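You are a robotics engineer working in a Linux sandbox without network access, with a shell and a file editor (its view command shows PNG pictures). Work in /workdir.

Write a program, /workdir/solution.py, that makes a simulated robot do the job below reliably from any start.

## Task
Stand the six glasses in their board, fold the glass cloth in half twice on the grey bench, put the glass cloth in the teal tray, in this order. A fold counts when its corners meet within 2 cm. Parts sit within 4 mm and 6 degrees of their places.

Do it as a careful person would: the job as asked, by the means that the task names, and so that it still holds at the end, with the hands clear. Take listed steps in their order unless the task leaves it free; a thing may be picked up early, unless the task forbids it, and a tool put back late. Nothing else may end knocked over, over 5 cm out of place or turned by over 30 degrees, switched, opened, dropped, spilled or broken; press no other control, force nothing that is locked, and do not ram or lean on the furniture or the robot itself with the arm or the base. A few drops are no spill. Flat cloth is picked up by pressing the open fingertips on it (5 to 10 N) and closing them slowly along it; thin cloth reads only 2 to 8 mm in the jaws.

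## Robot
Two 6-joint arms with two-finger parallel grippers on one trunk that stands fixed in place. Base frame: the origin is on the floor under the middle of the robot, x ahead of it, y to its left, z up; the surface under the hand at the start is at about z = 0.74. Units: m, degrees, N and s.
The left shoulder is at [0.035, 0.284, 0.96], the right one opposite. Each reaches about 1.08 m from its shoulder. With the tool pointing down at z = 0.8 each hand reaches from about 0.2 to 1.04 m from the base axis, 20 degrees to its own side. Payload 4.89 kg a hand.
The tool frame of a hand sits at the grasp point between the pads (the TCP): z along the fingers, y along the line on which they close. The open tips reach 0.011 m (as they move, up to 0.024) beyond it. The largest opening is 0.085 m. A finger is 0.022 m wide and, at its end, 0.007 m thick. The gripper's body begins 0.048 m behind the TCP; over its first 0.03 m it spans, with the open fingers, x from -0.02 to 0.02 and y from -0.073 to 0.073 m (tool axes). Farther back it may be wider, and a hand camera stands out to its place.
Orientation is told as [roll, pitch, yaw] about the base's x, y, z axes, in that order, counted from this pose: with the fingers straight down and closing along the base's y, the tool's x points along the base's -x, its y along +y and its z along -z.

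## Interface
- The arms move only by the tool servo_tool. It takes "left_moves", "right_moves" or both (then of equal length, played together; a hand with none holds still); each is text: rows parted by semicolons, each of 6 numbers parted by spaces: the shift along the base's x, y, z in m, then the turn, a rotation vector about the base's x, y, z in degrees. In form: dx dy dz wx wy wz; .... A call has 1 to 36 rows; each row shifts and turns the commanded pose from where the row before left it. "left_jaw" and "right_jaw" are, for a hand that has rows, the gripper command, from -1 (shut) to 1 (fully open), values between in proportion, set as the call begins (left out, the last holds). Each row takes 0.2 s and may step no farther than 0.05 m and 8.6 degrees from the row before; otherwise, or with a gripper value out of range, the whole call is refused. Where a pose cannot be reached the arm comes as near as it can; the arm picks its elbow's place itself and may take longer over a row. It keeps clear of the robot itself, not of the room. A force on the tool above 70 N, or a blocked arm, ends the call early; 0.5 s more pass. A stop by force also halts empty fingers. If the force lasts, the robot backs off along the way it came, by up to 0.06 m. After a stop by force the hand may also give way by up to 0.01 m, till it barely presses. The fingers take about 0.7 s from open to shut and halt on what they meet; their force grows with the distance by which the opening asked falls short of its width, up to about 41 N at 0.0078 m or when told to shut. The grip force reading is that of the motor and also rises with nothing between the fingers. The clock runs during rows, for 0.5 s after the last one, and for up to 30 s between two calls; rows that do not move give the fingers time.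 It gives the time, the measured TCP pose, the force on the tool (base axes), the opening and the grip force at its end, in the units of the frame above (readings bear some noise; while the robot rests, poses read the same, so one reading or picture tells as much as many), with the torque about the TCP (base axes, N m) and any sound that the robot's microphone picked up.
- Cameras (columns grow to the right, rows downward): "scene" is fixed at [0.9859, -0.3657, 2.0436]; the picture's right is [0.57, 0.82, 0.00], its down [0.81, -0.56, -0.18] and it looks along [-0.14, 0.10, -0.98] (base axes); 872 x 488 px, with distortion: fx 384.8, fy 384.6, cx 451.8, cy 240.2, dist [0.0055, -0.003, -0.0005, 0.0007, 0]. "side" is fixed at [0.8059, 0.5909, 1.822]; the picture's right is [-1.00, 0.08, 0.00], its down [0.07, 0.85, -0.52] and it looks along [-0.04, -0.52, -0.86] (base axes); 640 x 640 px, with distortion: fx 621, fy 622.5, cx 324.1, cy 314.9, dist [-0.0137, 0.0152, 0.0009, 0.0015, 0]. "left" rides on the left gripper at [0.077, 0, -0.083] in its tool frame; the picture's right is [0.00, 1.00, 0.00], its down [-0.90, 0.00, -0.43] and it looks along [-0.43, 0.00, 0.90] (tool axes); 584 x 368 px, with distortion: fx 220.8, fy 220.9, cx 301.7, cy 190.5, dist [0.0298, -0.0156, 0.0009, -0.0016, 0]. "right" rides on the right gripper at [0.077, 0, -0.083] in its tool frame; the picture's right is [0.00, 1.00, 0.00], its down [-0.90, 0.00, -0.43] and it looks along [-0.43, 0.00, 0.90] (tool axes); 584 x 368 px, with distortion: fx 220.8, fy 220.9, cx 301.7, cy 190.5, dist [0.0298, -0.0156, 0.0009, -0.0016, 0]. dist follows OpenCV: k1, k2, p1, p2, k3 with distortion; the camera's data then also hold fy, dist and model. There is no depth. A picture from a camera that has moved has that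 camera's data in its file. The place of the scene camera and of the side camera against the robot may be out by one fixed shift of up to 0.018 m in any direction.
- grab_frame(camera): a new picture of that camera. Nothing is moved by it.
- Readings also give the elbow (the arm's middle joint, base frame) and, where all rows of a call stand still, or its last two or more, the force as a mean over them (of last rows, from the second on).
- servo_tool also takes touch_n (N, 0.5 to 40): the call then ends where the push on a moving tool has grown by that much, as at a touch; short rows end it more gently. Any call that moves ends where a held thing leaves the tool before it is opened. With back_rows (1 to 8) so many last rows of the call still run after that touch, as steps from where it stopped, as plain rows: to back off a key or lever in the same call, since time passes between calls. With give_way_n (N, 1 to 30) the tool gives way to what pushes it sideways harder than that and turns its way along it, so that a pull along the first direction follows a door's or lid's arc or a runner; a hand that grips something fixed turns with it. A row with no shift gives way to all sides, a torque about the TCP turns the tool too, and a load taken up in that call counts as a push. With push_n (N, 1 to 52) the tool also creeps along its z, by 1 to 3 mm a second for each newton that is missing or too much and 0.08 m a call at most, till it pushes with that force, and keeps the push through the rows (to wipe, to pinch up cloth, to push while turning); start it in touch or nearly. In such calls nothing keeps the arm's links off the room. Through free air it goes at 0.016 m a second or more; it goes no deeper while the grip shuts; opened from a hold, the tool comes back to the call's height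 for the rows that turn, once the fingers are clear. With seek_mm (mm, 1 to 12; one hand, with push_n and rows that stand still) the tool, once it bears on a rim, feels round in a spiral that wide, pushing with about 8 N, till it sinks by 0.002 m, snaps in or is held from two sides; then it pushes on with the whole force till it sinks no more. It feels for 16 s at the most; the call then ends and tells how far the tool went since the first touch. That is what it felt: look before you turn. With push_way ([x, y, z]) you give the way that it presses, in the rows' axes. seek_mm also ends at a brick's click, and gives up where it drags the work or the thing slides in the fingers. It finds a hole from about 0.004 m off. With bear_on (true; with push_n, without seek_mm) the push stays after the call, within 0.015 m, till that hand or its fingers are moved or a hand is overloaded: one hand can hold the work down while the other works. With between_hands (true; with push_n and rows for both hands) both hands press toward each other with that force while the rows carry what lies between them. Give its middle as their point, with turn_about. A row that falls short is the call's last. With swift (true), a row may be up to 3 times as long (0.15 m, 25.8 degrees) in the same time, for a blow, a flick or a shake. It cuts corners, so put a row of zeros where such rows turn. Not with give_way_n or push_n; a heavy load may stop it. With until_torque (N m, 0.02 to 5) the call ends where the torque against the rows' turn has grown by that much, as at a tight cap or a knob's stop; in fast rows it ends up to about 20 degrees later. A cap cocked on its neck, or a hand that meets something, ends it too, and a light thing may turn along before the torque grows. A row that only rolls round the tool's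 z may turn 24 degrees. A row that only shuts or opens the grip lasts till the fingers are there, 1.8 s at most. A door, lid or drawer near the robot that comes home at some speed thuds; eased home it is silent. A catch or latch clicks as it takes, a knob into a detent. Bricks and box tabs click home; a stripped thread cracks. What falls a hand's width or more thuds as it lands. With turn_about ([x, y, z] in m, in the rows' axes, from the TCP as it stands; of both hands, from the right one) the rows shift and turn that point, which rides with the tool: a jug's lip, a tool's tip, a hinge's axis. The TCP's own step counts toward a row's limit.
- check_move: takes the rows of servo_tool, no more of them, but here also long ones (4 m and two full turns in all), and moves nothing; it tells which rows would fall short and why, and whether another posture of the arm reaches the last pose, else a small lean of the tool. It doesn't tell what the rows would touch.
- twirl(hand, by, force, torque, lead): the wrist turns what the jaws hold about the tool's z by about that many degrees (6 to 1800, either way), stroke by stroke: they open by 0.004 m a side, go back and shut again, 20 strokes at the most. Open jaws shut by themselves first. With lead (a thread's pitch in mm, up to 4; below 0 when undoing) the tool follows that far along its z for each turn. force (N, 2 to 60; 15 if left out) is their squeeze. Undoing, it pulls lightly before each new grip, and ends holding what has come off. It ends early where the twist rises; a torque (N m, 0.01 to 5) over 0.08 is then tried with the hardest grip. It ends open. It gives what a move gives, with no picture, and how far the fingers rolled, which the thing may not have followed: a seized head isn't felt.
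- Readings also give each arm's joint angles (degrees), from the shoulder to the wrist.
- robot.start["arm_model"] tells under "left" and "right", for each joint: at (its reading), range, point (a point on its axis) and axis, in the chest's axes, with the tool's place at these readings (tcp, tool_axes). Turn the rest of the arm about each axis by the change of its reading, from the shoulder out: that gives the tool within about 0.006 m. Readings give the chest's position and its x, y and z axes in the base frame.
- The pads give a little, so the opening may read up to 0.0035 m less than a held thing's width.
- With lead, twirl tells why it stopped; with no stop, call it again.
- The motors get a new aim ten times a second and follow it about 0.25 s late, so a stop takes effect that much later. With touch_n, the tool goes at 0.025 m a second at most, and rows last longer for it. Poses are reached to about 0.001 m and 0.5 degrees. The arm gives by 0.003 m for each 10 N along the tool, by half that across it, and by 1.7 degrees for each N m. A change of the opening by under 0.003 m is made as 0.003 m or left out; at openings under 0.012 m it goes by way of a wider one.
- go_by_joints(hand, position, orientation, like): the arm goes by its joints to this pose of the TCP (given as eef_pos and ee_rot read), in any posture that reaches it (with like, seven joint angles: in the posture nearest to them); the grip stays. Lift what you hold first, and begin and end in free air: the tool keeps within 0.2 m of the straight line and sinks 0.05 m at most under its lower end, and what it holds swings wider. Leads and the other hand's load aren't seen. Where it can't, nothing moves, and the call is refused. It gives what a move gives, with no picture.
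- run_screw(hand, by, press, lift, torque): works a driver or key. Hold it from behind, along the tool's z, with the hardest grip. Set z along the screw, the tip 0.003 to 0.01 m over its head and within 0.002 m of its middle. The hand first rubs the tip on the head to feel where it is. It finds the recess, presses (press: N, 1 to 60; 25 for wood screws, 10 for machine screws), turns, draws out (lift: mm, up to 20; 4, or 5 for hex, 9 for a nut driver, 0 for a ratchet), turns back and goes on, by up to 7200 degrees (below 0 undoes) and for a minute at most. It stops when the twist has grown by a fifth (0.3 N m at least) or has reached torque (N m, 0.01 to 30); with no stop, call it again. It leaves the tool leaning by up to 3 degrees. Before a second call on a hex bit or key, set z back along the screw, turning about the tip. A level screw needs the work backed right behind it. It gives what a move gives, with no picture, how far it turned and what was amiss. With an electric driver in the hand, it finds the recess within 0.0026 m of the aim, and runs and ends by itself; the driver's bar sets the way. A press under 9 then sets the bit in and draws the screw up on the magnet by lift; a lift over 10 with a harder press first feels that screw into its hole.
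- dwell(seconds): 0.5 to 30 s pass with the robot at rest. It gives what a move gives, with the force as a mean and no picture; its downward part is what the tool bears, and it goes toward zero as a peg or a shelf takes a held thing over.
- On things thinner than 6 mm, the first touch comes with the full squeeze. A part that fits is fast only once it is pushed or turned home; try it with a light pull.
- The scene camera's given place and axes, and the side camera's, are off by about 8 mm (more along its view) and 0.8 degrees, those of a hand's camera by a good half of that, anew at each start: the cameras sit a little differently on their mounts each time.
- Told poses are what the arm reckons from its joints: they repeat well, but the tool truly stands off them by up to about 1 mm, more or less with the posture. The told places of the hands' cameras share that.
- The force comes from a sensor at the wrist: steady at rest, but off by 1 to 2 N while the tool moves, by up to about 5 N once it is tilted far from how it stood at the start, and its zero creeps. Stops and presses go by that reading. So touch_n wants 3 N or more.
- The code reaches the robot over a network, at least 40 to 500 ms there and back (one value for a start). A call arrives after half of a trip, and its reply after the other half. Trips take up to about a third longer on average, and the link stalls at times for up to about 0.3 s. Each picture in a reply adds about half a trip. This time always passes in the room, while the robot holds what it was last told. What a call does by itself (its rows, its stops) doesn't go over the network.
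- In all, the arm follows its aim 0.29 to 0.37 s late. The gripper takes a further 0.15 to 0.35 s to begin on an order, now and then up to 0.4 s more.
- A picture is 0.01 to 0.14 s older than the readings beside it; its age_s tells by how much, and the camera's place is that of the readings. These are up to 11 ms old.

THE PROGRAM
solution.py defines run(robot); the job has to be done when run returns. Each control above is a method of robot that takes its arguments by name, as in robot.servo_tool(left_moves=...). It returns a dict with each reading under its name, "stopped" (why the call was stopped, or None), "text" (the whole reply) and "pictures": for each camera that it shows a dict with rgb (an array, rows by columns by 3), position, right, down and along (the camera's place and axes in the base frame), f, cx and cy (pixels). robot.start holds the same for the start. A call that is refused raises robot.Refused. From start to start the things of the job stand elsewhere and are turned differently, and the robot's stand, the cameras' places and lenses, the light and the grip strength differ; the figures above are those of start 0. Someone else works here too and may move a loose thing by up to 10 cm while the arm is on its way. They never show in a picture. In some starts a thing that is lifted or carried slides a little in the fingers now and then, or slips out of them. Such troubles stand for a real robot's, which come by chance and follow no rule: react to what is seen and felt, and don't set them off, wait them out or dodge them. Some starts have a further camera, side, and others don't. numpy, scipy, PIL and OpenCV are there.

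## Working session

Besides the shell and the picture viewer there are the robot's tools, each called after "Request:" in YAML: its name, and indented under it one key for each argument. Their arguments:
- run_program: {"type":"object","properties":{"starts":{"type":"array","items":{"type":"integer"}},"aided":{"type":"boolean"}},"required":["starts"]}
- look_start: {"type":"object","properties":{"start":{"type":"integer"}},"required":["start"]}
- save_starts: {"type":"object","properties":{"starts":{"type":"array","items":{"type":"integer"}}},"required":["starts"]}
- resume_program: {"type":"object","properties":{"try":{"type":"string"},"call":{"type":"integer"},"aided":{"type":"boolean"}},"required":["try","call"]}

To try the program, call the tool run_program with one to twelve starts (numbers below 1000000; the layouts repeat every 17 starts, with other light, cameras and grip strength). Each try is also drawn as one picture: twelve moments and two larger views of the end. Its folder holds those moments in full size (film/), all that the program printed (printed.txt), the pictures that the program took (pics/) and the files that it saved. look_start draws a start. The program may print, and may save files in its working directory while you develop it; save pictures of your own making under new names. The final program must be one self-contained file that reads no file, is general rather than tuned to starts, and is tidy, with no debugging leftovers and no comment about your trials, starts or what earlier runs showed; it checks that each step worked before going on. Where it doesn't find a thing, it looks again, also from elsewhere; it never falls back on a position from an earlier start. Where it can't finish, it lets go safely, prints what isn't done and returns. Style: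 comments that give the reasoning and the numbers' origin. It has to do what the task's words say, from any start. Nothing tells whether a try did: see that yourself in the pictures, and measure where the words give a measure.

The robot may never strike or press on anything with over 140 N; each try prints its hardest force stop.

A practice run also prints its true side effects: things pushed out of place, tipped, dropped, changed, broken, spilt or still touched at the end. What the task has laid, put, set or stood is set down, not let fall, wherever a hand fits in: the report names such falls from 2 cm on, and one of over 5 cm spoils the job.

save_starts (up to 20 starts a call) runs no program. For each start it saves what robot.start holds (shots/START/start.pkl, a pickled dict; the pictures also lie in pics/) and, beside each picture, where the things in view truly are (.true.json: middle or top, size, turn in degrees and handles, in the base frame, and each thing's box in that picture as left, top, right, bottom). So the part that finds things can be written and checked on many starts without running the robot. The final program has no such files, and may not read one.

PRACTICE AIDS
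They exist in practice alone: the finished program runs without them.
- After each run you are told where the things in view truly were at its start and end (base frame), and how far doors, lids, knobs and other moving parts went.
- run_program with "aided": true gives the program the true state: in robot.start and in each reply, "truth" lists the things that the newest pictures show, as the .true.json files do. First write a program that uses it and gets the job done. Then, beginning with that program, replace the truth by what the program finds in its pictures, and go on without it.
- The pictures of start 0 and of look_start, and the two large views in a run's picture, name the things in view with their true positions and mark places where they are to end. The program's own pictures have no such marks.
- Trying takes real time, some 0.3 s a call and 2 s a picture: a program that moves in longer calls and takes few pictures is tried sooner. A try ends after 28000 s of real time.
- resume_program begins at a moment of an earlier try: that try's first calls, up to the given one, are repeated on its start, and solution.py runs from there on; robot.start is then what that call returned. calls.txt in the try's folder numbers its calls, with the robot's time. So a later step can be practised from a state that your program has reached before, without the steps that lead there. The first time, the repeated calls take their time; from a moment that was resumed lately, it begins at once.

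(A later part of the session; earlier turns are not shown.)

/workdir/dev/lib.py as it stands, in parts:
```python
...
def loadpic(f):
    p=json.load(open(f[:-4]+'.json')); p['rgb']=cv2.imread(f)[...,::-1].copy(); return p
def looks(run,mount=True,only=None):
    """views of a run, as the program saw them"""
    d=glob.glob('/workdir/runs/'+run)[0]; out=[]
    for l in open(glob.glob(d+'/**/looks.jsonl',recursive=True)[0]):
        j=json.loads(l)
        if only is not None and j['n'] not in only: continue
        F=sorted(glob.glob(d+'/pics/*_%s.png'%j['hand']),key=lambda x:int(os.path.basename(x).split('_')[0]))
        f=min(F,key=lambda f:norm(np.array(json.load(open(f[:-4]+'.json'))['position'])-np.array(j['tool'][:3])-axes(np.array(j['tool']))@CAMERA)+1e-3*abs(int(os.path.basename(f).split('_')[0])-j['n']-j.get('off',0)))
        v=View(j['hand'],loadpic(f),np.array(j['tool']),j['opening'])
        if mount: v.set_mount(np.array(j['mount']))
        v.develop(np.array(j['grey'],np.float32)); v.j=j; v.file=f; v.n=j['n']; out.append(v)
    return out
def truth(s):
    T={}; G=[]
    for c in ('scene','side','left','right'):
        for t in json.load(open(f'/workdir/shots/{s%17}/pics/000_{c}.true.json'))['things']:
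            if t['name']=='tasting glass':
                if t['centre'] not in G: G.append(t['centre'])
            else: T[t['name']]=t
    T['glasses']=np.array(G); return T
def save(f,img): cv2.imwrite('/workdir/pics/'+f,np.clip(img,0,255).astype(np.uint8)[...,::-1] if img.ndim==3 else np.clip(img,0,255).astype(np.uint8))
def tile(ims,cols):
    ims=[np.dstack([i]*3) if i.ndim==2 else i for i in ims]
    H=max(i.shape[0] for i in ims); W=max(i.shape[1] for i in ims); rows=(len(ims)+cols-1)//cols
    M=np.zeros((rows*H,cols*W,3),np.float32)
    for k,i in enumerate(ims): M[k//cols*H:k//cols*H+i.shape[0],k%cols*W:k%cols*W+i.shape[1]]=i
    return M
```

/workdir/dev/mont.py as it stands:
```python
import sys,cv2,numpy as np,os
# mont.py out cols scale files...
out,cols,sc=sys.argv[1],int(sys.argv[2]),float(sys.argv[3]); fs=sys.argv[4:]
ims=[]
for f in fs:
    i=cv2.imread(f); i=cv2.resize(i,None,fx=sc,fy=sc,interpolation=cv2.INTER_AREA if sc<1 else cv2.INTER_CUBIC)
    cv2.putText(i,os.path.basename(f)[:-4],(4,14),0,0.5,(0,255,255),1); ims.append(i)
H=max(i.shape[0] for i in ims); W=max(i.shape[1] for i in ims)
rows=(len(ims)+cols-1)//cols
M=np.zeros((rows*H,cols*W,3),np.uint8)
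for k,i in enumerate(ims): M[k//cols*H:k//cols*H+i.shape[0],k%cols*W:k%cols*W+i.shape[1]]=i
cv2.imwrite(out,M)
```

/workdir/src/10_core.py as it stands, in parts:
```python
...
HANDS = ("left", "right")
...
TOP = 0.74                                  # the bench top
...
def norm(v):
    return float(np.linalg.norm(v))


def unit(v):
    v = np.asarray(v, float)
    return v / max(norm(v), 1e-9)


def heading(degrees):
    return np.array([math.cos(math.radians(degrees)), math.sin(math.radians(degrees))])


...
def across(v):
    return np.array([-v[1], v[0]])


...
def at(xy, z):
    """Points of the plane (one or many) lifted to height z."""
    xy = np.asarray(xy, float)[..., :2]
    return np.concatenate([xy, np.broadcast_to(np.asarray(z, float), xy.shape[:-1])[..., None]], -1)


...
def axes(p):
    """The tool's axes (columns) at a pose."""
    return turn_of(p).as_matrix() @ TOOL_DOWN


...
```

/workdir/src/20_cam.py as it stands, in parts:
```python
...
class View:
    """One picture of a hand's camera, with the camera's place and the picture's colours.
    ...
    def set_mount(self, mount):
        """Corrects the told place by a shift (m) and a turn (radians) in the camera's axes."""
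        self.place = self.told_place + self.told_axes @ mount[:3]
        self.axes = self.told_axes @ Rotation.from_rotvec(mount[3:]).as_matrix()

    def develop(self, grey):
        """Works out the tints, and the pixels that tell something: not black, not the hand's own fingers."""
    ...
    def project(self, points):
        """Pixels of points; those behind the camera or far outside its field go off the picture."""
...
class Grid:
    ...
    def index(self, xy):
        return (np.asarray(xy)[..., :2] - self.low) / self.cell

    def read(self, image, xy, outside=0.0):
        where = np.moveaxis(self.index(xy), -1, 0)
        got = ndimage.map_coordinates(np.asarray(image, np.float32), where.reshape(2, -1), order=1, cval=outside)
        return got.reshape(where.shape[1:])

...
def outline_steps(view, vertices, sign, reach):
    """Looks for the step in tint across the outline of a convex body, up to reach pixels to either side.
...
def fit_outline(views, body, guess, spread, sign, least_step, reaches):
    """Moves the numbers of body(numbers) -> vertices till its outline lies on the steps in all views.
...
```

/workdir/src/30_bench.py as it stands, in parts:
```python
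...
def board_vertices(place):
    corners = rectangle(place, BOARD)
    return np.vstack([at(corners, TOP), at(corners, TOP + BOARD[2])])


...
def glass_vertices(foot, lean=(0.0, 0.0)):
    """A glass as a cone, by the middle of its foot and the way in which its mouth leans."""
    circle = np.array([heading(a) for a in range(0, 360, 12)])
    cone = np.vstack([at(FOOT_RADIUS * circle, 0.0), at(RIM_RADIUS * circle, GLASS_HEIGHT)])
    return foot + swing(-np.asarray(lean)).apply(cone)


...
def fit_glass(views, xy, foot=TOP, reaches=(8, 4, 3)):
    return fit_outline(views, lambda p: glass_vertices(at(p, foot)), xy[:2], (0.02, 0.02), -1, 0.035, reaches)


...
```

Request:
run_program:
  starts: [1,8,13,5,16,1001]
  aided: true

```text
start 1: the program ran to its end; ended at 78 s after 44 calls; force stops 0; side effects: none; picture: runs/038_start1/film.png
truly, at the start (base frame, m): tasting board middle [0.835, 0.023, 0.75], turned -95.0 degrees; tasting glass middle [0.5, 0.268, 0.77], turned -143.0 degrees; tasting glass middle [0.587, 0.037, 0.77], turned 98.0 degrees; tasting glass middle [0.764, 0.248, 0.77], turned 125.0 degrees; tasting glass middle [0.544, 0.368, 0.77], turned 25.0 degrees; tasting glass middle [0.661, 0.151, 0.77], turned 177.0 degrees; tasting glass middle [0.784, 0.344, 0.77], turned 136.0 degrees; glass cloth middle [0.636, -0.231, 0.761], its own corners [[0.627, -0.133, 0.755], [0.708, -0.168, 0.742], [0.681, -0.213, 0.808], [0.557, -0.34, 0.741]], 24% lying open; grey bench top [0.78, -0.15, 0.74], turned -90.0 degrees; linen tray top [0.743, -0.47, 0.744], turned -89.0 degrees; teal tray middle [0.743, -0.47, 0.752], turned -89.0 degrees
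truly, at the end (base frame, m): tasting board middle [0.835, 0.023, 0.75], turned -95.0 degrees; tasting glass middle [0.472, 0.205, 0.77], turned -139.0 degrees; tasting glass middle [0.587, 0.037, 0.77], turned 98.0 degrees; tasting glass middle [0.764, 0.248, 0.77], turned 125.0 degrees; tasting glass middle [0.544, 0.368, 0.77], turned 25.0 degrees; tasting glass middle [0.661, 0.151, 0.77], turned 177.0 degrees; tasting glass middle [0.784, 0.344, 0.77], turned 136.0 degrees; glass cloth middle [0.636, -0.231, 0.761], its own corners [[0.627, -0.133, 0.755], [0.708, -0.168, 0.742], [0.681, -0.213, 0.808], [0.557, -0.34, 0.741]], 24% lying open; grey bench top [0.78, -0.15, 0.74], turned -90.0 degrees; linen tray top [0.743, -0.47, 0.744], turned -89.0 degrees
True 0.44006667659705073 0.4481018041040412 True [ 0.841   0.0221 84.9634] True [ 0.738 -0.478  0.   ]
share 0.9610526315789474 [ 0.8354  0.023  85.1335] [0.835, 0.023, 0.75] -95.0
78.3

start 8: the program crashed; ended at 15 s after 10 calls; force stops 0; side effects: flight glass is still touched; picture: runs/038_start8/film.png
truly, at the start (base frame, m): tasting board middle [1.088, 0.204, 0.75], turned 81.0 degrees; tasting glass middle [0.725, 0.057, 0.77], turned 22.0 degrees; tasting glass middle [0.771, 0.211, 0.77], turned -41.0 degrees; tasting glass middle [0.94, 0.311, 0.77], turned -54.0 degrees; tasting glass middle [0.709, 0.341, 0.77], turned 93.0 degrees; tasting glass middle [0.847, 0.316, 0.77], turned -154.0 degrees; tasting glass middle [0.667, 0.15, 0.77], turned 0.0 degrees; glass cloth middle [0.778, -0.061, 0.76], its own corners [[0.795, 0.048, 0.744], [0.844, -0.031, 0.741], [0.831, -0.075, 0.784], [0.607, -0.096, 0.741]], 26% lying open; grey bench top [0.93, -0.05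, 0.74], turned -90.0 degrees; linen tray top [0.819, -0.345, 0.744], turned -91.0 degrees; teal tray middle [0.819, -0.345, 0.752], turned -91.0 degrees
truly, at the end (base frame, m): tasting board middle [1.088, 0.204, 0.75], turned 81.0 degrees; tasting glass middle [0.725, 0.059, 0.77], turned 22.0 degrees; tasting glass middle [0.771, 0.211, 0.77], turned -41.0 degrees; tasting glass middle [0.94, 0.311, 0.77], turned -54.0 degrees; tasting glass middle [0.709, 0.341, 0.77], turned 93.0 degrees; tasting glass middle [0.847, 0.316, 0.77], turned -154.0 degrees; tasting glass middle [0.667, 0.15, 0.77], turned 0.0 degrees; glass cloth middle [0.778, -0.061, 0.76], its own corners [[0.795, 0.048, 0.744], [0.844, -0.031, 0.741], [0.831, -0.075, 0.784], [0.607, -0.096, 0.741]], 26% lying open; grey bench top [0.93, -0.05, 0.74], turned -90.0 degrees; linen tray top [0.819, -0.345, 0.744], turned -91.0 degrees
True 0.5779011468163796 0.5490588505309836 True [ 1.0869  0.208  80.9119] True [ 0.81 -0.35  0.  ]
   [10 t=14.6] STOP stopped in row 10 (right hand): the arm was blocked (forearm on something outside); the co
   [10] ['right hand out of reach, approached as far as the arm can: row 10 (row 10: joint 3 at its end (1 is at the shoulder); short by 0.008 m and 6']
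Traceback (most recent call last):
  File "solution.py", line 644, in run
    print('share',B.calibrate(),B.board,robot.T['tasting board']['centre'],robot.T['tasting board']['yaw'])
                  ~~~~~~~~~~~^^
  File "solution.py", line 583, in calibrate
    views.append(self.eyes.look_at("right", middle, distance, out + turn))
                 ~~~~~~~~~~~~~~~~~^^^^^^^^^^^^^^^^^^^^^^^^^^^^^^^^^^^^^^^
  File "solution.py", line 417, in look_at
    self.arms.travel({hand: self.viewpoint(hand, target, distance, yaw, np.asarray(slant))}, {hand: OPEN})
    ~~~~~~~~~~~~~~~~^^^^^^^^^^^^^^^^^^^^^^^^^^^^^^^^^^^^^^^^^^^^^^^^^^^^^^^^^^^^^^^^^^^^^^^^^^^^^^^^^^^^^^
  File "solution.py", line 268, in travel
    raise Trouble("an arm was stopped on its way: " + stopped)
<run_path>.Trouble: an arm was stopped on its way: stopped in row 10 (right hand): the arm was blocked (forearm on something outside); the commanded pose is now the measured one

start 13: the program ran to its end; ended at 88 s after 44 calls; force stops 0; side effects: none; picture: runs/038_start13/film.png
truly, at the start (base frame, m): tasting board middle [0.737, 0.31, 0.75], turned -180.0 degrees; tasting glass middle [0.53, 0.127, 0.77], turned 22.0 degrees; tasting glass middle [0.524, 0.303, 0.77], turned 49.0 degrees; tasting glass middle [0.538, 0.222, 0.77], turned -60.0 degrees; tasting glass middle [0.586, 0.404, 0.77], turned -4.0 degrees; tasting glass middle [0.487, 0.446, 0.77], turned 46.0 degrees; tasting glass middle [0.633, 0.189, 0.77], turned 57.0 degrees; glass cloth middle [0.656, 0.014, 0.76], its own corners [[0.661, 0.115, 0.752], [0.726, 0.056, 0.742], [0.669, 0.001, 0.787], [0.541, -0.053, 0.743]], 26% lying open; grey bench top [0.78, 0.0, 0.74], turned -90.0 degrees; linen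 tray top [0.773, -0.403, 0.744], turned -102.0 degrees; teal tray middle [0.773, -0.403, 0.752], turned -102.0 degrees
truly, at the end (base frame, m): tasting board middle [0.737, 0.31, 0.75], turned -180.0 degrees; tasting glass middle [0.53, 0.127, 0.77], turned 22.0 degrees; tasting glass middle [0.524, 0.303, 0.77], turned 49.0 degrees; tasting glass middle [0.538, 0.222, 0.77], turned -60.0 degrees; tasting glass middle [0.586, 0.404, 0.77], turned -4.0 degrees; tasting glass middle [0.581, 0.473, 0.77], turned 45.0 degrees; tasting glass middle [0.633, 0.189, 0.77], turned 57.0 degrees; glass cloth middle [0.656, 0.014, 0.76], its own corners [[0.661, 0.115, 0.752], [0.726, 0.056, 0.742], [0.669, 0.001, 0.787], [0.541, -0.053, 0.743]], 26% lying open; grey bench top [0.78, 0.0, 0.74], turned -90.0 degrees; linen tray top [0.773, -0.403, 0.744], turned -102.0 degrees
True 0.4391682327296385 0.6092921634688253 True [0.7385 0.3127 0.8866] True [  0.774  -0.402 -12.   ]
share 0.9356136820925554 [0.738  0.3107 0.8514] [0.737, 0.31, 0.75] -180.0
87.1

start 5: the program ran to its end; ended at 91 s after 44 calls; force stops 0; side effects: none; picture: runs/038_start5/film.png
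truly, at the start (base frame, m): tasting board middle [0.835, 0.333, 0.75], turned -116.0 degrees; tasting glass middle [0.576, 0.397, 0.77], turned -102.0 degrees; tasting glass middle [0.811, 0.048, 0.77], turned 12.0 degrees; tasting glass middle [0.544, 0.223, 0.77], turned 3.0 degrees; tasting glass middle [0.559, 0.308, 0.77], turned -167.0 degrees; tasting glass middle [0.663, 0.265, 0.77], turned 31.0 degrees; tasting glass middle [0.637, 0.118, 0.77], turned 179.0 degrees; glass cloth middle [0.748, -0.069, 0.761], its own corners [[0.79, 0.032, 0.752], [0.822, -0.057, 0.742], [0.776, -0.072, 0.796], [0.632, -0.12, 0.741]], 24% lying open; grey bench top [0.83, -0.1, 0.74], turned -90.0 degrees; linen tray top [0.813, -0.443, 0.744], turned -93.0 degrees; teal tray middle [0.813, -0.443, 0.752], turned -93.0 degrees
truly, at the end (base frame, m): tasting board middle [0.835, 0.333, 0.75], turned -116.0 degrees; tasting glass middle [0.576, 0.397, 0.77], turned -102.0 degrees; tasting glass middle [0.811, 0.048, 0.77], turned 12.0 degrees; tasting glass middle [0.544, 0.223, 0.77], turned 3.0 degrees; tasting glass middle [0.559, 0.308, 0.77], turned -167.0 degrees; tasting glass middle [0.663, 0.265, 0.77], turned 31.0 degrees; tasting glass middle [0.637, 0.118, 0.77], turned 179.0 degrees; glass cloth middle [0.748, -0.069, 0.761], its own corners [[0.79, 0.032, 0.752], [0.822, -0.057, 0.742], [0.776, -0.072, 0.796], [0.632, -0.12, 0.741]], 24% lying open; grey bench top [0.83, -0.1, 0.74], turned -90.0 degrees; linen tray top [0.813, -0.443, 0.744], turned -93.0 degrees
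True 0.4776506613271378 0.49248038415697726 True [ 0.8299  0.3287 63.7274] True [ 0.814 -0.446 -3.   ]
share 0.960308710033076 [ 0.8351  0.3325 63.1533] [0.835, 0.333, 0.75] -116.0
90.2

start 16: the program ran to its end; ended at 82 s after 44 calls; force stops 0; side effects: none; picture: runs/038_start16/film.png
truly, at the start (base frame, m): tasting board middle [0.9, 0.047, 0.75], turned 78.0 degrees; tasting glass middle [0.579, 0.269, 0.77], turned 174.0 degrees; tasting glass middle [0.638, 0.183, 0.77], turned 113.0 degrees; tasting glass middle [0.689, 0.097, 0.77], turned -173.0 degrees; tasting glass middle [0.887, 0.327, 0.77], turned 121.0 degrees; tasting glass middle [0.767, 0.125, 0.77], turned 70.0 degrees; tasting glass middle [0.651, -0.058, 0.77], turned 99.0 degrees; glass cloth middle [0.686, -0.209, 0.762], its own corners [[0.662, -0.109, 0.753], [0.755, -0.137, 0.742], [0.72, -0.196, 0.793], [0.595, -0.318, 0.741]], 25% lying open; grey bench top [0.88, -0.15, 0.74], turned -90.0 degrees; linen tray top [0.724, -0.484, 0.744], turned -90.0 degrees; teal tray middle [0.724, -0.484, 0.752], turned -90.0 degrees
truly, at the end (base frame, m): tasting board middle [0.9, 0.047, 0.75], turned 78.0 degrees; tasting glass middle [0.579, 0.269, 0.77], turned 174.0 degrees; tasting glass middle [0.638, 0.183, 0.77], turned 113.0 degrees; tasting glass middle [0.689, 0.097, 0.77], turned -173.0 degrees; tasting glass middle [0.887, 0.327, 0.77], turned 121.0 degrees; tasting glass middle [0.767, 0.125, 0.77], turned 70.0 degrees; tasting glass middle [0.651, -0.058, 0.77], turned 99.0 degrees; glass cloth middle [0.686, -0.209, 0.762], its own corners [[0.662, -0.109, 0.753], [0.755, -0.137, 0.742], [0.72, -0.196, 0.793], [0.595, -0.318,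 0.741]], 25% lying open; grey bench top [0.88, -0.15, 0.74], turned -90.0 degrees; linen tray top [0.724, -0.484, 0.744], turned -90.0 degrees; teal tray middle [0.724, -0.484, 0.752], turned -90.0 degrees
True 0.5342109589450853 0.4443389716388899 True [ 0.9031  0.0472 77.9415] True [ 0.722 -0.47   0.   ]
share 0.9273684210526316 [ 0.9     0.0463 77.7547] [0.9, 0.047, 0.75] 78.0
82.0

start 1001: the program ran to its end; ended at 79 s after 44 calls; force stops 0; side effects: none; picture: runs/038_start1001/film.png
truly, at the start (base frame, m): tasting board middle [1.043, 0.325, 0.75], turned -11.0 degrees; tasting glass middle [0.814, 0.331, 0.77], turned -97.0 degrees; tasting glass middle [0.658, 0.196, 0.77], turned 71.0 degrees; tasting glass middle [0.811, 0.542, 0.77], turned -35.0 degrees; tasting glass middle [0.723, 0.519, 0.77], turned 46.0 degrees; tasting glass middle [0.86, 0.452, 0.77], turned -24.0 degrees; tasting glass middle [0.705, 0.29, 0.77], turned -51.0 degrees; glass cloth middle [0.78, -0.032, 0.76], its own corners [[0.812, 0.062, 0.747], [0.846, -0.014, 0.741], [0.829, -0.044, 0.756], [0.61, -0.091, 0.741]], 27% lying open; grey bench top [0.93, 0.05, 0.74], turned -90.0 degrees; linen tray top [0.838, -0.274, 0.744], turned -97.0 degrees
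truly, at the end (base frame, m): tasting board middle [1.043, 0.325, 0.75], turned -11.0 degrees; tasting glass middle [0.814, 0.331, 0.77], turned -97.0 degrees; tasting glass middle [0.658, 0.196, 0.77], turned 71.0 degrees; tasting glass middle [0.811, 0.542, 0.77], turned -35.0 degrees; tasting glass middle [0.723, 0.519, 0.77], turned 46.0 degrees; tasting glass middle [0.86, 0.452, 0.77], turned -24.0 degrees; tasting glass middle [0.705, 0.29, 0.77], turned -51.0 degrees; glass cloth middle [0.78, -0.032, 0.76], its own corners [[0.813, 0.062, 0.746], [0.846, -0.014, 0.741], [0.83, -0.044, 0.756], [0.61, -0.091, 0.741]], 27% lying open; grey bench top [0.93, 0.05, 0.74], turned -90.0 degrees; linen tray top [0.838, -0.274, 0.744], turned -97.0 degrees
True 0.5837327262348344 0.6498935902493631 True [  1.05     0.3231 -10.8171] True [ 0.834 -0.274 -6.   ]
   [10] ['right hand out of reach, approached as far as the arm can: row 8 (row 8: joint 3 at its end (1 is at the shoulder); short by 0.01 m and 7.0 ']
   [12] ['right hand out of reach, approached as far as the arm can: row 1 (row 1: joint 3 at its end (1 is at the shoulder); short by 0.004 m and 3.0']
share 0.9343434343434344 [  1.0426   0.3248 -12.286 ] [1.043, 0.325, 0.75] -11.0
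78.5
```

```bash
cd /workdir; ls runs/038_start1 runs/038_start1/pics | head -60 | tr '\n' ' '; cat > /tmp/a.py <<'E'
exec(open('/workdir/dev/lib.py').read())
V=looks('038_start1'); print([(v.n,os.path.basename(v.file)) for v in V])
ims=[]
for v in [V[k] for k in (0,1,3,4,5,7,8,17,18)]:
    im=v.rgb.copy()*np.where(v.clear,1,0.6)[...,None]; im[~v.clear,2]+=60; ims.append(im)
save('m.png',tile(ims,3))
E
python3 /tmp/a.py
```

```text
runs/038_start1: calls.txt film film.png looks.jsonl pics printed.txt solution.py  runs/038_start1/pics: 000_left.json 000_left.png 000_right.json 000_right.png 000_scene.json 000_scene.png 000_side.json 000_side.png 002_left.json 002_left.png 003_right.json 003_right.png 005_left.json 005_left.png 006_right.json 006_right.png 010_right.json 010_right.png 013_right.json 013_right.png 015_right.json 015_right.png 019_left.json 019_left.png 022_left.json 022_left.png 024_left.json 024_left.png 027_left.json 027_left.png 030_left.json 030_left.png 032_left.json 032_left.png 035_left.json 035_left.png 037_left.json 037_left.png 040_left.json 040_left.png 042_left.json 042_left.png 045_left.json 045_left.png 047_left.json 047_left.png 050_left.json 050_left.png 052_left.json 052_left.png [(2, '002_left.png'), (3, '003_right.png'), (5, '005_left.png'), (6, '006_right.png'), (9, '010_right.png'), (11, '013_right.png'), (13, '013_right.png'), (16, '019_left.png'), (18, '022_left.png'), (20, '024_left.png'), (22, '022_left.png'), (24, '030_left.png'), (26, '032_left.png'), (28, '035_left.png'), (30, '037_left.png'), (32, '040_left.png'), (34, '042_left.png'), (36, '045_left.png'), (38, '047_left.png'), (40, '050_left.png'), (42, '052_left.png'), (44, '055_left.png')]
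```

View /workdir/pics/m.png

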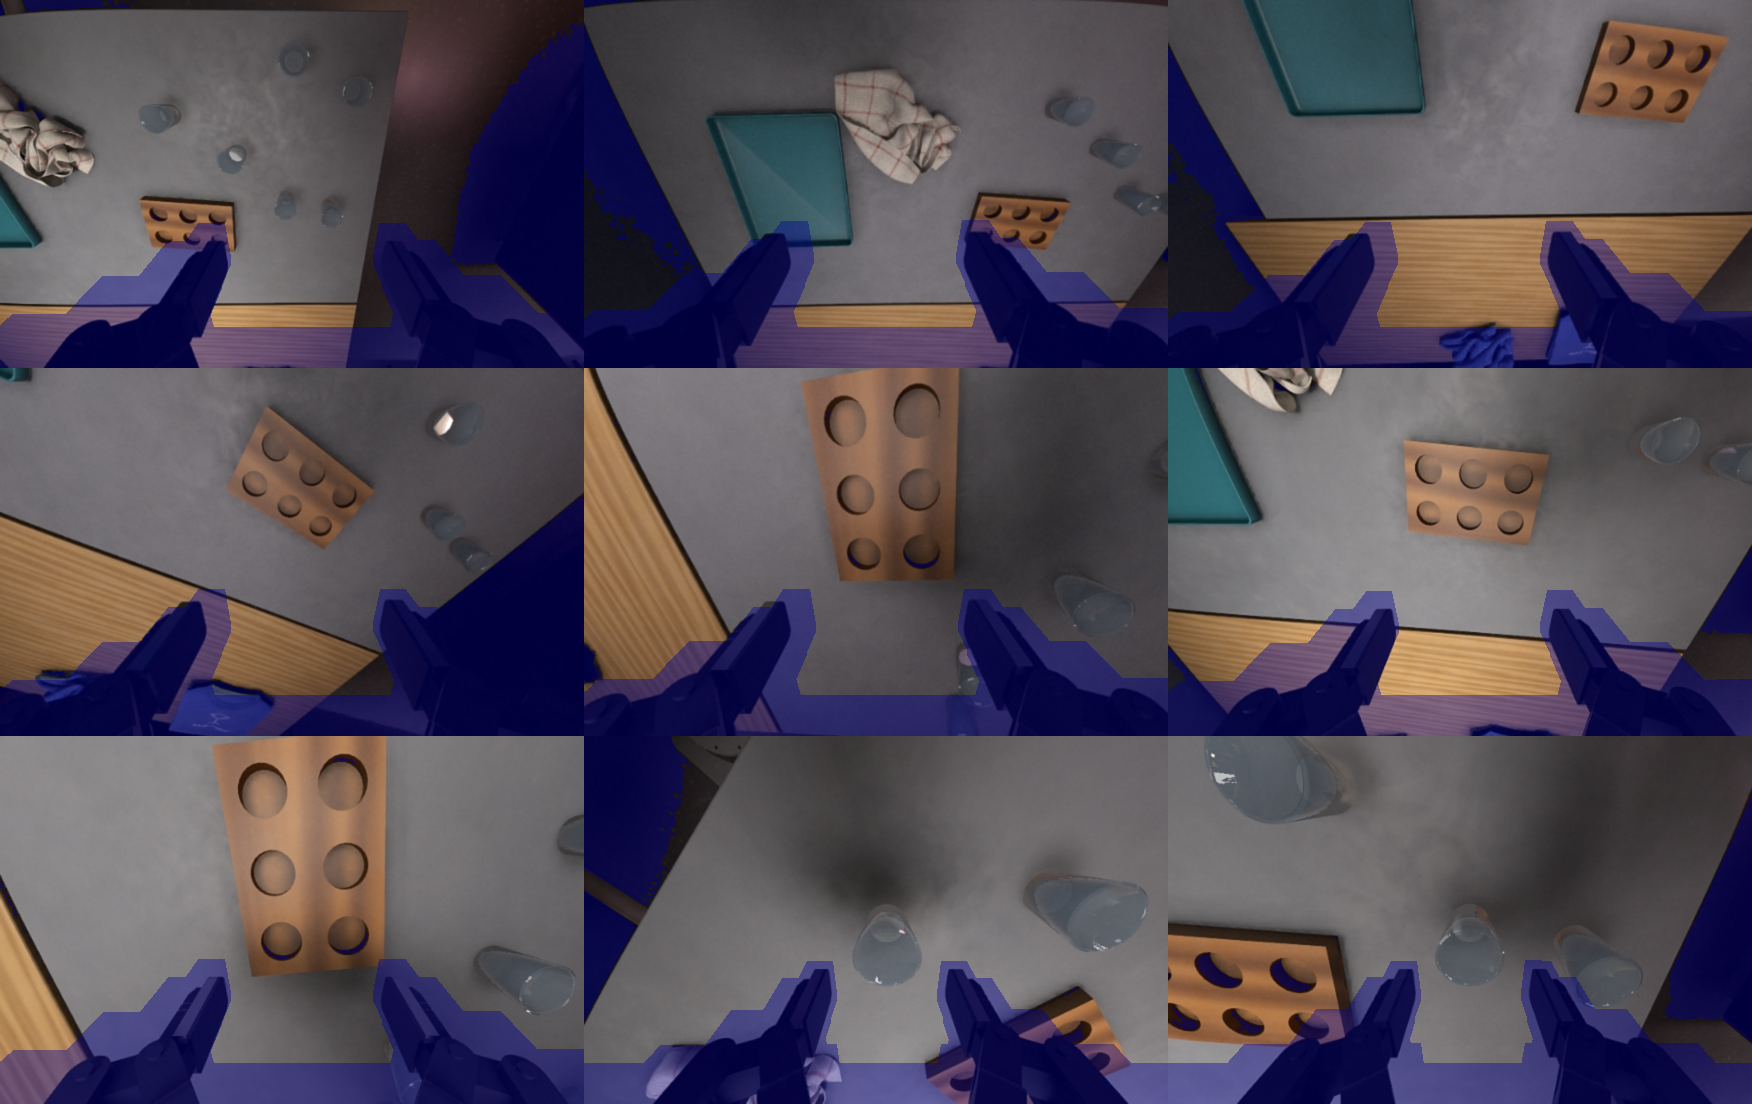

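```bash
cd /workdir; python3 - <<'E'
s=open('dev/lib.py').read()
a=s.index("    for l in open(glob.glob"); b=s.index("        v=View(")
s=s[:a]+'''    F={h:[f for f in sorted(glob.glob(d+'/pics/*_%s.png'%h),key=lambda x:int(os.path.basename(x).split('_')[0])) if '/000_' not in f] for h in HANDS}
    J=[json.loads(l) for l in open(d+'/looks.jsonl')]
    for h in HANDS:
        mine=[j for j in J if j['hand']==h]
        for j,f in zip(mine,F[h][len(F[h])-len(mine):]): j['file']=f
    for j in J:
        if only is not None and j['n'] not in only: continue
        f=j['file']
'''+s[b:]
open('dev/lib.py','w').write(s)
E
cat > /tmp/a.py <<'E'
exec(open('/workdir/dev/lib.py').read())
def cal(W,guess,hands):
    def body(n):
        for v in W: v.set_mount(n[3+6*hands.index(v.hand):][:6])
        return board_vertices(n[:3])
    return fit_outline(W,body,np.r_[guess,np.zeros(6*len(hands))],[0.02,0.02,8.0]+len(hands)*([0.004]*3+[0.008]*3),1,0.2,(16,8,4,3))
for s in (1,13,5,16,1001):
    V=looks(f'038_start{s}',False); T=truth(s); b=T['tasting board']; g0=np.r_[b['centre'][:2],b['yaw']]
    print('start',s)
    for name,idx in (('top',[7,8,9,10]),('top+over',[0,2,7,8,9,10]),('all',[0,2,7,8,9,10,11,12,13]),('slant+over',[0,2,8,11,12,13])):
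        n,sh=cal([V[k] for k in idx],g0+[0.003,0.003,1],['left']); errs=[]; shs=[]
        for v in V[16:22]:
            v.set_mount(n[3:]); v.develop(np.array(v.j['grey'],np.float32))
            G=[np.array(t['centre'][:2]) for t in v.j['truth'] if t['name']=='tasting glass']; g=min(G,key=lambda g:norm(g-v.tool[:2]))
            if norm(g-v.tool[:2])>0.002: continue
            q,s2=fit_glass([v],g+[0.003,-0.002]); h=heading(v.tool[5]); errs.append([(q-g)@h,(q-g)@across(h)]); shs.append(s2)
        print(' %-10s'%name,(1000*(n[:2]-g0[:2])).round(1),'%.2f'%(n[2]-g0[2]),(1000*n[3:6]).round(1),np.degrees(n[6:]).round(2),'%.2f'%sh,'glass',(1000*np.mean(errs,0)).round(1),(1000*np.std(errs,0)).round(1),np.round(min(shs),2))
E
python3 /tmp/a.py
```

```text
start 1
 top        [ 0.4 -0.1] -0.32 [-1.3 -5.1 -2.6] [-0.02  0.02  0.25] 0.99 glass [ 0.5 -0.3] [0.4 0.3] 0.42
 top+over   [ 0.4 -0.2] -0.07 [-1.5 -5.  -2.6] [0.03 0.11 0.03] 0.98 glass [ 0.5 -0.1] [0.4 0.3] 0.42
 all        [ 0.5 -0.2] -0.09 [-1.5 -5.1 -2.7] [-0.02  0.13  0.04] 0.93 glass [ 0.5 -0.1] [0.4 0.3] 0.42
 slant+over [ 0.6 -0.2] -0.10 [-2.  -5.7 -3. ] [-0.13  0.21  0.09] 0.91 glass [ 0.3 -0.4] [0.4 0.3] 0.44
start 13
 top        [1.  0.6] 0.62 [ 1.7 -0.1  7.4] [ 0.5  -0.52 -0.07] 0.90 glass [0.3 0.6] [0.5 0.3] 0.35
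 top+over   [1.  0.6] 0.36 [1.4 0.1 7.5] [ 0.55 -0.52  0.2 ] 0.90 glass [0.3 0.2] [0.6 0.3] 0.36
 all        [1.  0.6] 0.33 [1.4 0.  7.3] [ 0.51 -0.5   0.23] 0.90 glass [0.3 0.2] [0.5 0.3] 0.36
 slant+over [1.  0.7] 0.34 [1.3 0.2 7.3] [ 0.54 -0.47  0.23] 0.92 glass [0.4 0.1] [0.6 0.3] 0.36
start 5
 top        [ 0.  -0.6] 0.04 [-0.8  5.5 -0.6] [-0.07  0.53 -0.12] 0.94 glass [-0.3  0.3] [0.4 0.3] 0.43
 top+over   [ 0.1 -0.6] -0.26 [-1.   5.5 -0.6] [-0.07  0.5   0.19] 0.95 glass [-0.3 -0.1] [0.4 0.3] 0.43
 all        [ 0.1 -0.5] -0.22 [-1.   5.4 -0.6] [-0.1   0.51  0.17] 0.96 glass [-0.3 -0. ] [0.4 0.3] 0.43
 slant+over [ 0.1 -0.5] -0.21 [-1.2  5.4 -0.6] [-0.09  0.54  0.18] 0.97 glass [-0.3 -0.1] [0.4 0.3] 0.43
start 16
 top        [ 0.1 -0.6] 0.38 [ 0.4 -1.9 -9.1] [-0.08  0.2  -0.36] 0.96 glass [-0.2  0.1] [0.4 0.5] 0.31
 top+over   [ 0.1 -0.6] -0.05 [ 0.7 -1.7 -9.1] [-0.03  0.04  0.04] 0.96 glass [-0.1 -0.2] [0.4 0.5] 0.32
 all        [ 0.  -0.6] -0.12 [ 0.6 -2.  -9.2] [-0.12  0.02  0.09] 0.94 glass [-0.1 -0.3] [0.5 0.5] 0.32
 slant+over [-0.1 -0.6] -0.18 [ 0.8 -2.2 -9.2] [-0.15 -0.02  0.11] 0.92 glass [-0.2 -0.2] [0.5 0.5] 0.32
start 1001
 top        [-0.5 -0.7] 0.52 [-2.2 -7.3 -1.2] [-0.17  0.51 -0.24] 0.98 glass [ 0.1 -0.4] [0.6 0.2] 0.32
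 top+over   [-0.5 -0.6] 0.21 [-1.9 -7.3 -1.2] [-0.17  0.37  0.06] 0.96 glass [ 0.1 -0.6] [0.6 0.2] 0.32
 all        [-0.5 -0.6] 0.32 [-1.6 -7.1 -1.4] [-0.12  0.32 -0.1 ] 0.93 glass [ 0.2 -0.3] [0.6 0.2] 0.33
 slant+over [-0.7 -0.9] 0.29 [-1.1 -7.7 -1.8] [-0.21  0.21 -0.12] 0.91 glass [-0.1 -0.2] [0.6 0.2] 0.33
```

```bash
cd /workdir; cat > /tmp/a.py <<'E'
exec(open('/workdir/dev/lib.py').read())
def V(f): return View('x',loadpic(f),np.zeros(6),0)
for s in range(17):
    T=truth(s); t=T['linen tray']; b=T['grey bench']; print(s,t['top'][:2],t['yaw'],'right edge %.2f gap %.3f'%(b['top'][1]-.59,t['top'][1]-b['top'][1]+.59),end=' | ')
print()
sift=cv2.SIFT_create(contrastThreshold=0.01)
for fa,fb in (('shots/0/pics/000_scene.png','shots/17/pics/000_scene.png'),('shots/0/pics/000_scene.png','shots/0/pics/000_side.png'),('shots/1/pics/000_scene.png','shots/18/pics/000_scene.png'),('shots/15/pics/000_scene.png','shots/1001/pics/000_scene.png'),('shots/8/pics/000_scene.png','shots/25/pics/000_scene.png')):
    a,b=V(fa),V(fb); K=[sift.detectAndCompute(v.rgb.mean(2).astype(np.uint8),None) for v in (a,b)]; P=[]
    for m,n in cv2.BFMatcher().knnMatch(K[0][1],K[1][1],k=2):
        if m.distance<0.75*n.distance:
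            r=[unit(v.axes@np.r_[(np.array(k.pt)-v.centre)/v.focal,1]) for v,k in ((a,K[0][0][m.queryIdx]),(b,K[1][0][m.trainIdx]))]
            t=np.linalg.lstsq(np.stack([r[0],-r[1]],1),b.place-a.place,rcond=None)[0]; p,q=a.place+t[0]*r[0],b.place+t[1]*r[1]
            if norm(p-q)<0.04 and p[1]<-0.6: P.append((p+q)/2)
    print(fa,fb,len(P),np.round(P[::max(1,len(P)//6)],2).tolist())
E
python3 /tmp/a.py; python3 dev/mont.py pics/m.png 3 0.8 shots/0/pics/000_side.png $(ls shots/*/pics/000_side.png | sed -n '2,3p')
```

```text
0 [0.722, -0.43] -93.0 right edge -0.74 gap 0.310 | 1 [0.743, -0.47] -89.0 right edge -0.74 gap 0.270 | 2 [0.714, -0.316] -113.0 right edge -0.54 gap 0.224 | 3 [0.853, -0.368] -69.0 right edge -0.64 gap 0.272 | 4 [0.81, -0.441] -73.0 right edge -0.64 gap 0.199 | 5 [0.813, -0.443] -93.0 right edge -0.69 gap 0.247 | 6 [0.651, -0.414] -103.0 right edge -0.69 gap 0.276 | 7 [0.757, -0.401] -101.0 right edge -0.59 gap 0.189 | 8 [0.819, -0.345] -91.0 right edge -0.64 gap 0.295 | 9 [0.798, -0.503] -67.0 right edge -0.74 gap 0.237 | 10 [0.643, -0.548] -81.0 right edge -0.74 gap 0.192 | 11 [0.749, -0.398] -99.0 right edge -0.59 gap 0.192 | 12 [0.743, -0.516] -69.0 right edge -0.74 gap 0.224 | 13 [0.773, -0.403] -102.0 right edge -0.59 gap 0.187 | 14 [0.805, -0.475] -93.0 right edge -0.64 gap 0.165 | 15 [0.838, -0.274] -97.0 right edge -0.54 gap 0.266 | 16 [0.724, -0.484] -90.0 right edge -0.74 gap 0.256 | 
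shots/0/pics/000_scene.png shots/17/pics/000_scene.png 153 [[0.55, -1.01, 1.37], [0.02, -0.96, 1.18], [0.55, -0.92, 1.32], [0.49, -0.98, 1.22], [0.56, -0.98, 1.16], [0.76, -0.99, 1.21], [1.27, -0.84, 0.55]]
shots/0/pics/000_scene.png shots/0/pics/000_side.png 4 [[1.2, -0.82, 0.75], [1.2, -0.81, 0.76], [1.1, -0.68, 0.74], [1.28, -0.77, 0.75]]
shots/1/pics/000_scene.png shots/18/pics/000_scene.png 21 [[1.18, -0.85, 0.64], [1.16, -0.8, 0.75], [1.18, -0.79, 0.74], [1.21, -0.79, 0.68], [1.16, -0.71, 0.72], [1.18, -0.67, 0.66], [1.21, -0.63, 0.68]]
shots/15/pics/000_scene.png shots/1001/pics/000_scene.png 2 [[1.39, -0.61, 0.61], [1.98, -0.92, -1.52]]
shots/8/pics/000_scene.png shots/25/pics/000_scene.png 11 [[1.29, -0.74, 0.76], [1.3, -0.73, 0.75], [1.37, -0.89, 0.39], [1.31, -0.69, 0.78], [1.31, -0.69, 0.78], [1.27, -0.69, 0.72], [1.27, -0.69, 0.72], [1.32, -0.66, 0.77], [1.32, -0.66, 0.77], [1.32, -0.6, 0.81], [0.15, -0.69, 0.28]]
```

View /workdir/pics/m.png

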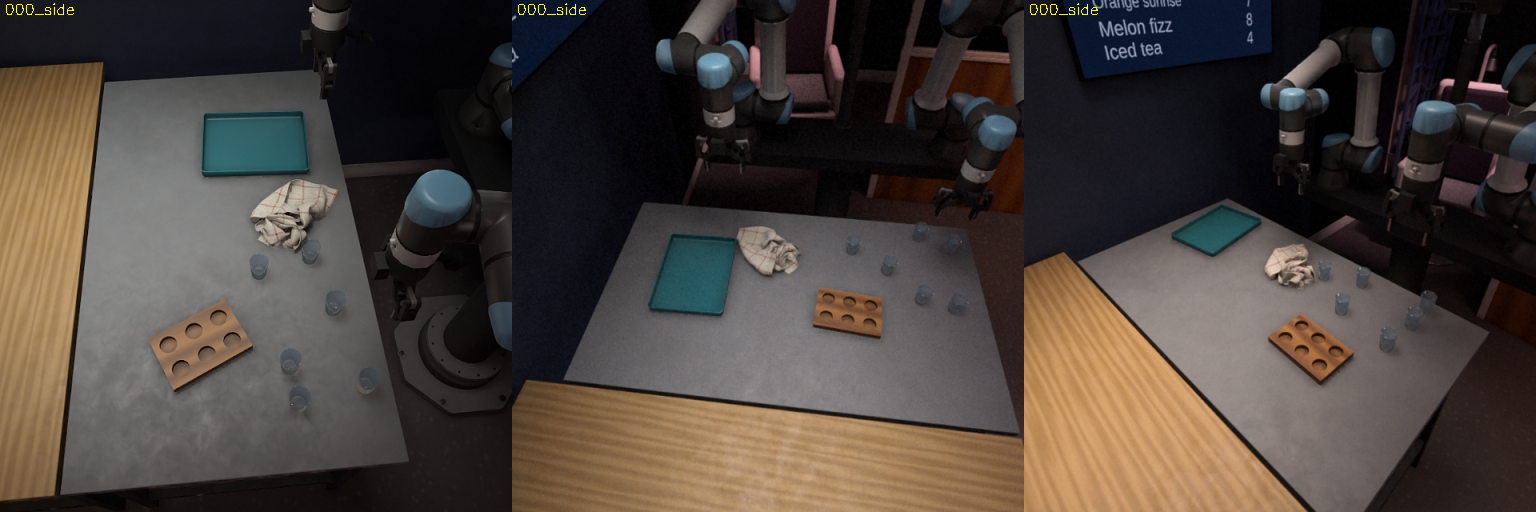

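```bash
cd /workdir; cat > /tmp/a.py <<'E'
exec(open('/workdir/dev/lib.py').read())
ims=[]
for s in (1,13,16,1001):
    V=looks(f'038_start{s}')
    for v in (V[17],V[19],V[14]):
        G=[np.array(t['centre'][:2]) for t in v.j['truth'] if t['name']=='tasting glass']; g=min(G,key=lambda g:norm(g-v.tool[:2]))
        q,sh=fit_glass([v],g); vert=glass_vertices(at(q,TOP)); mix,nr,f,st=outline_steps(v,vert,-1,3); c=v.project(vert).mean(0).astype(int); R=60 if v is not V[14] else 24; k=300/(2*R)
        crop=lambda im:cv2.resize(np.ascontiguousarray(im[c[1]-R:c[1]+R,c[0]-R:c[0]+R]),(300,300),interpolation=cv2.INTER_NEAREST)
        y=np.dstack([crop(128+500*v.yellow)]*3)
        for p,m,a in zip(f,v.project(mix@vert),st):
            cv2.circle(y,tuple(((m-c+R+.5)*k).astype(int)),1,(255,255,0)); cv2.circle(y,tuple(((p-c+R+.5)*k).astype(int)),2,(0,255,0) if a>0.035 else (255,0,0))
        cv2.putText(y,'%.2f'%sh,(5,15),0,0.6,(255,255,255)); ims+=[crop(v.rgb),y]
save('m.png',tile(ims,6))
E
python3 /tmp/a.py
```

```text
(no output)
```

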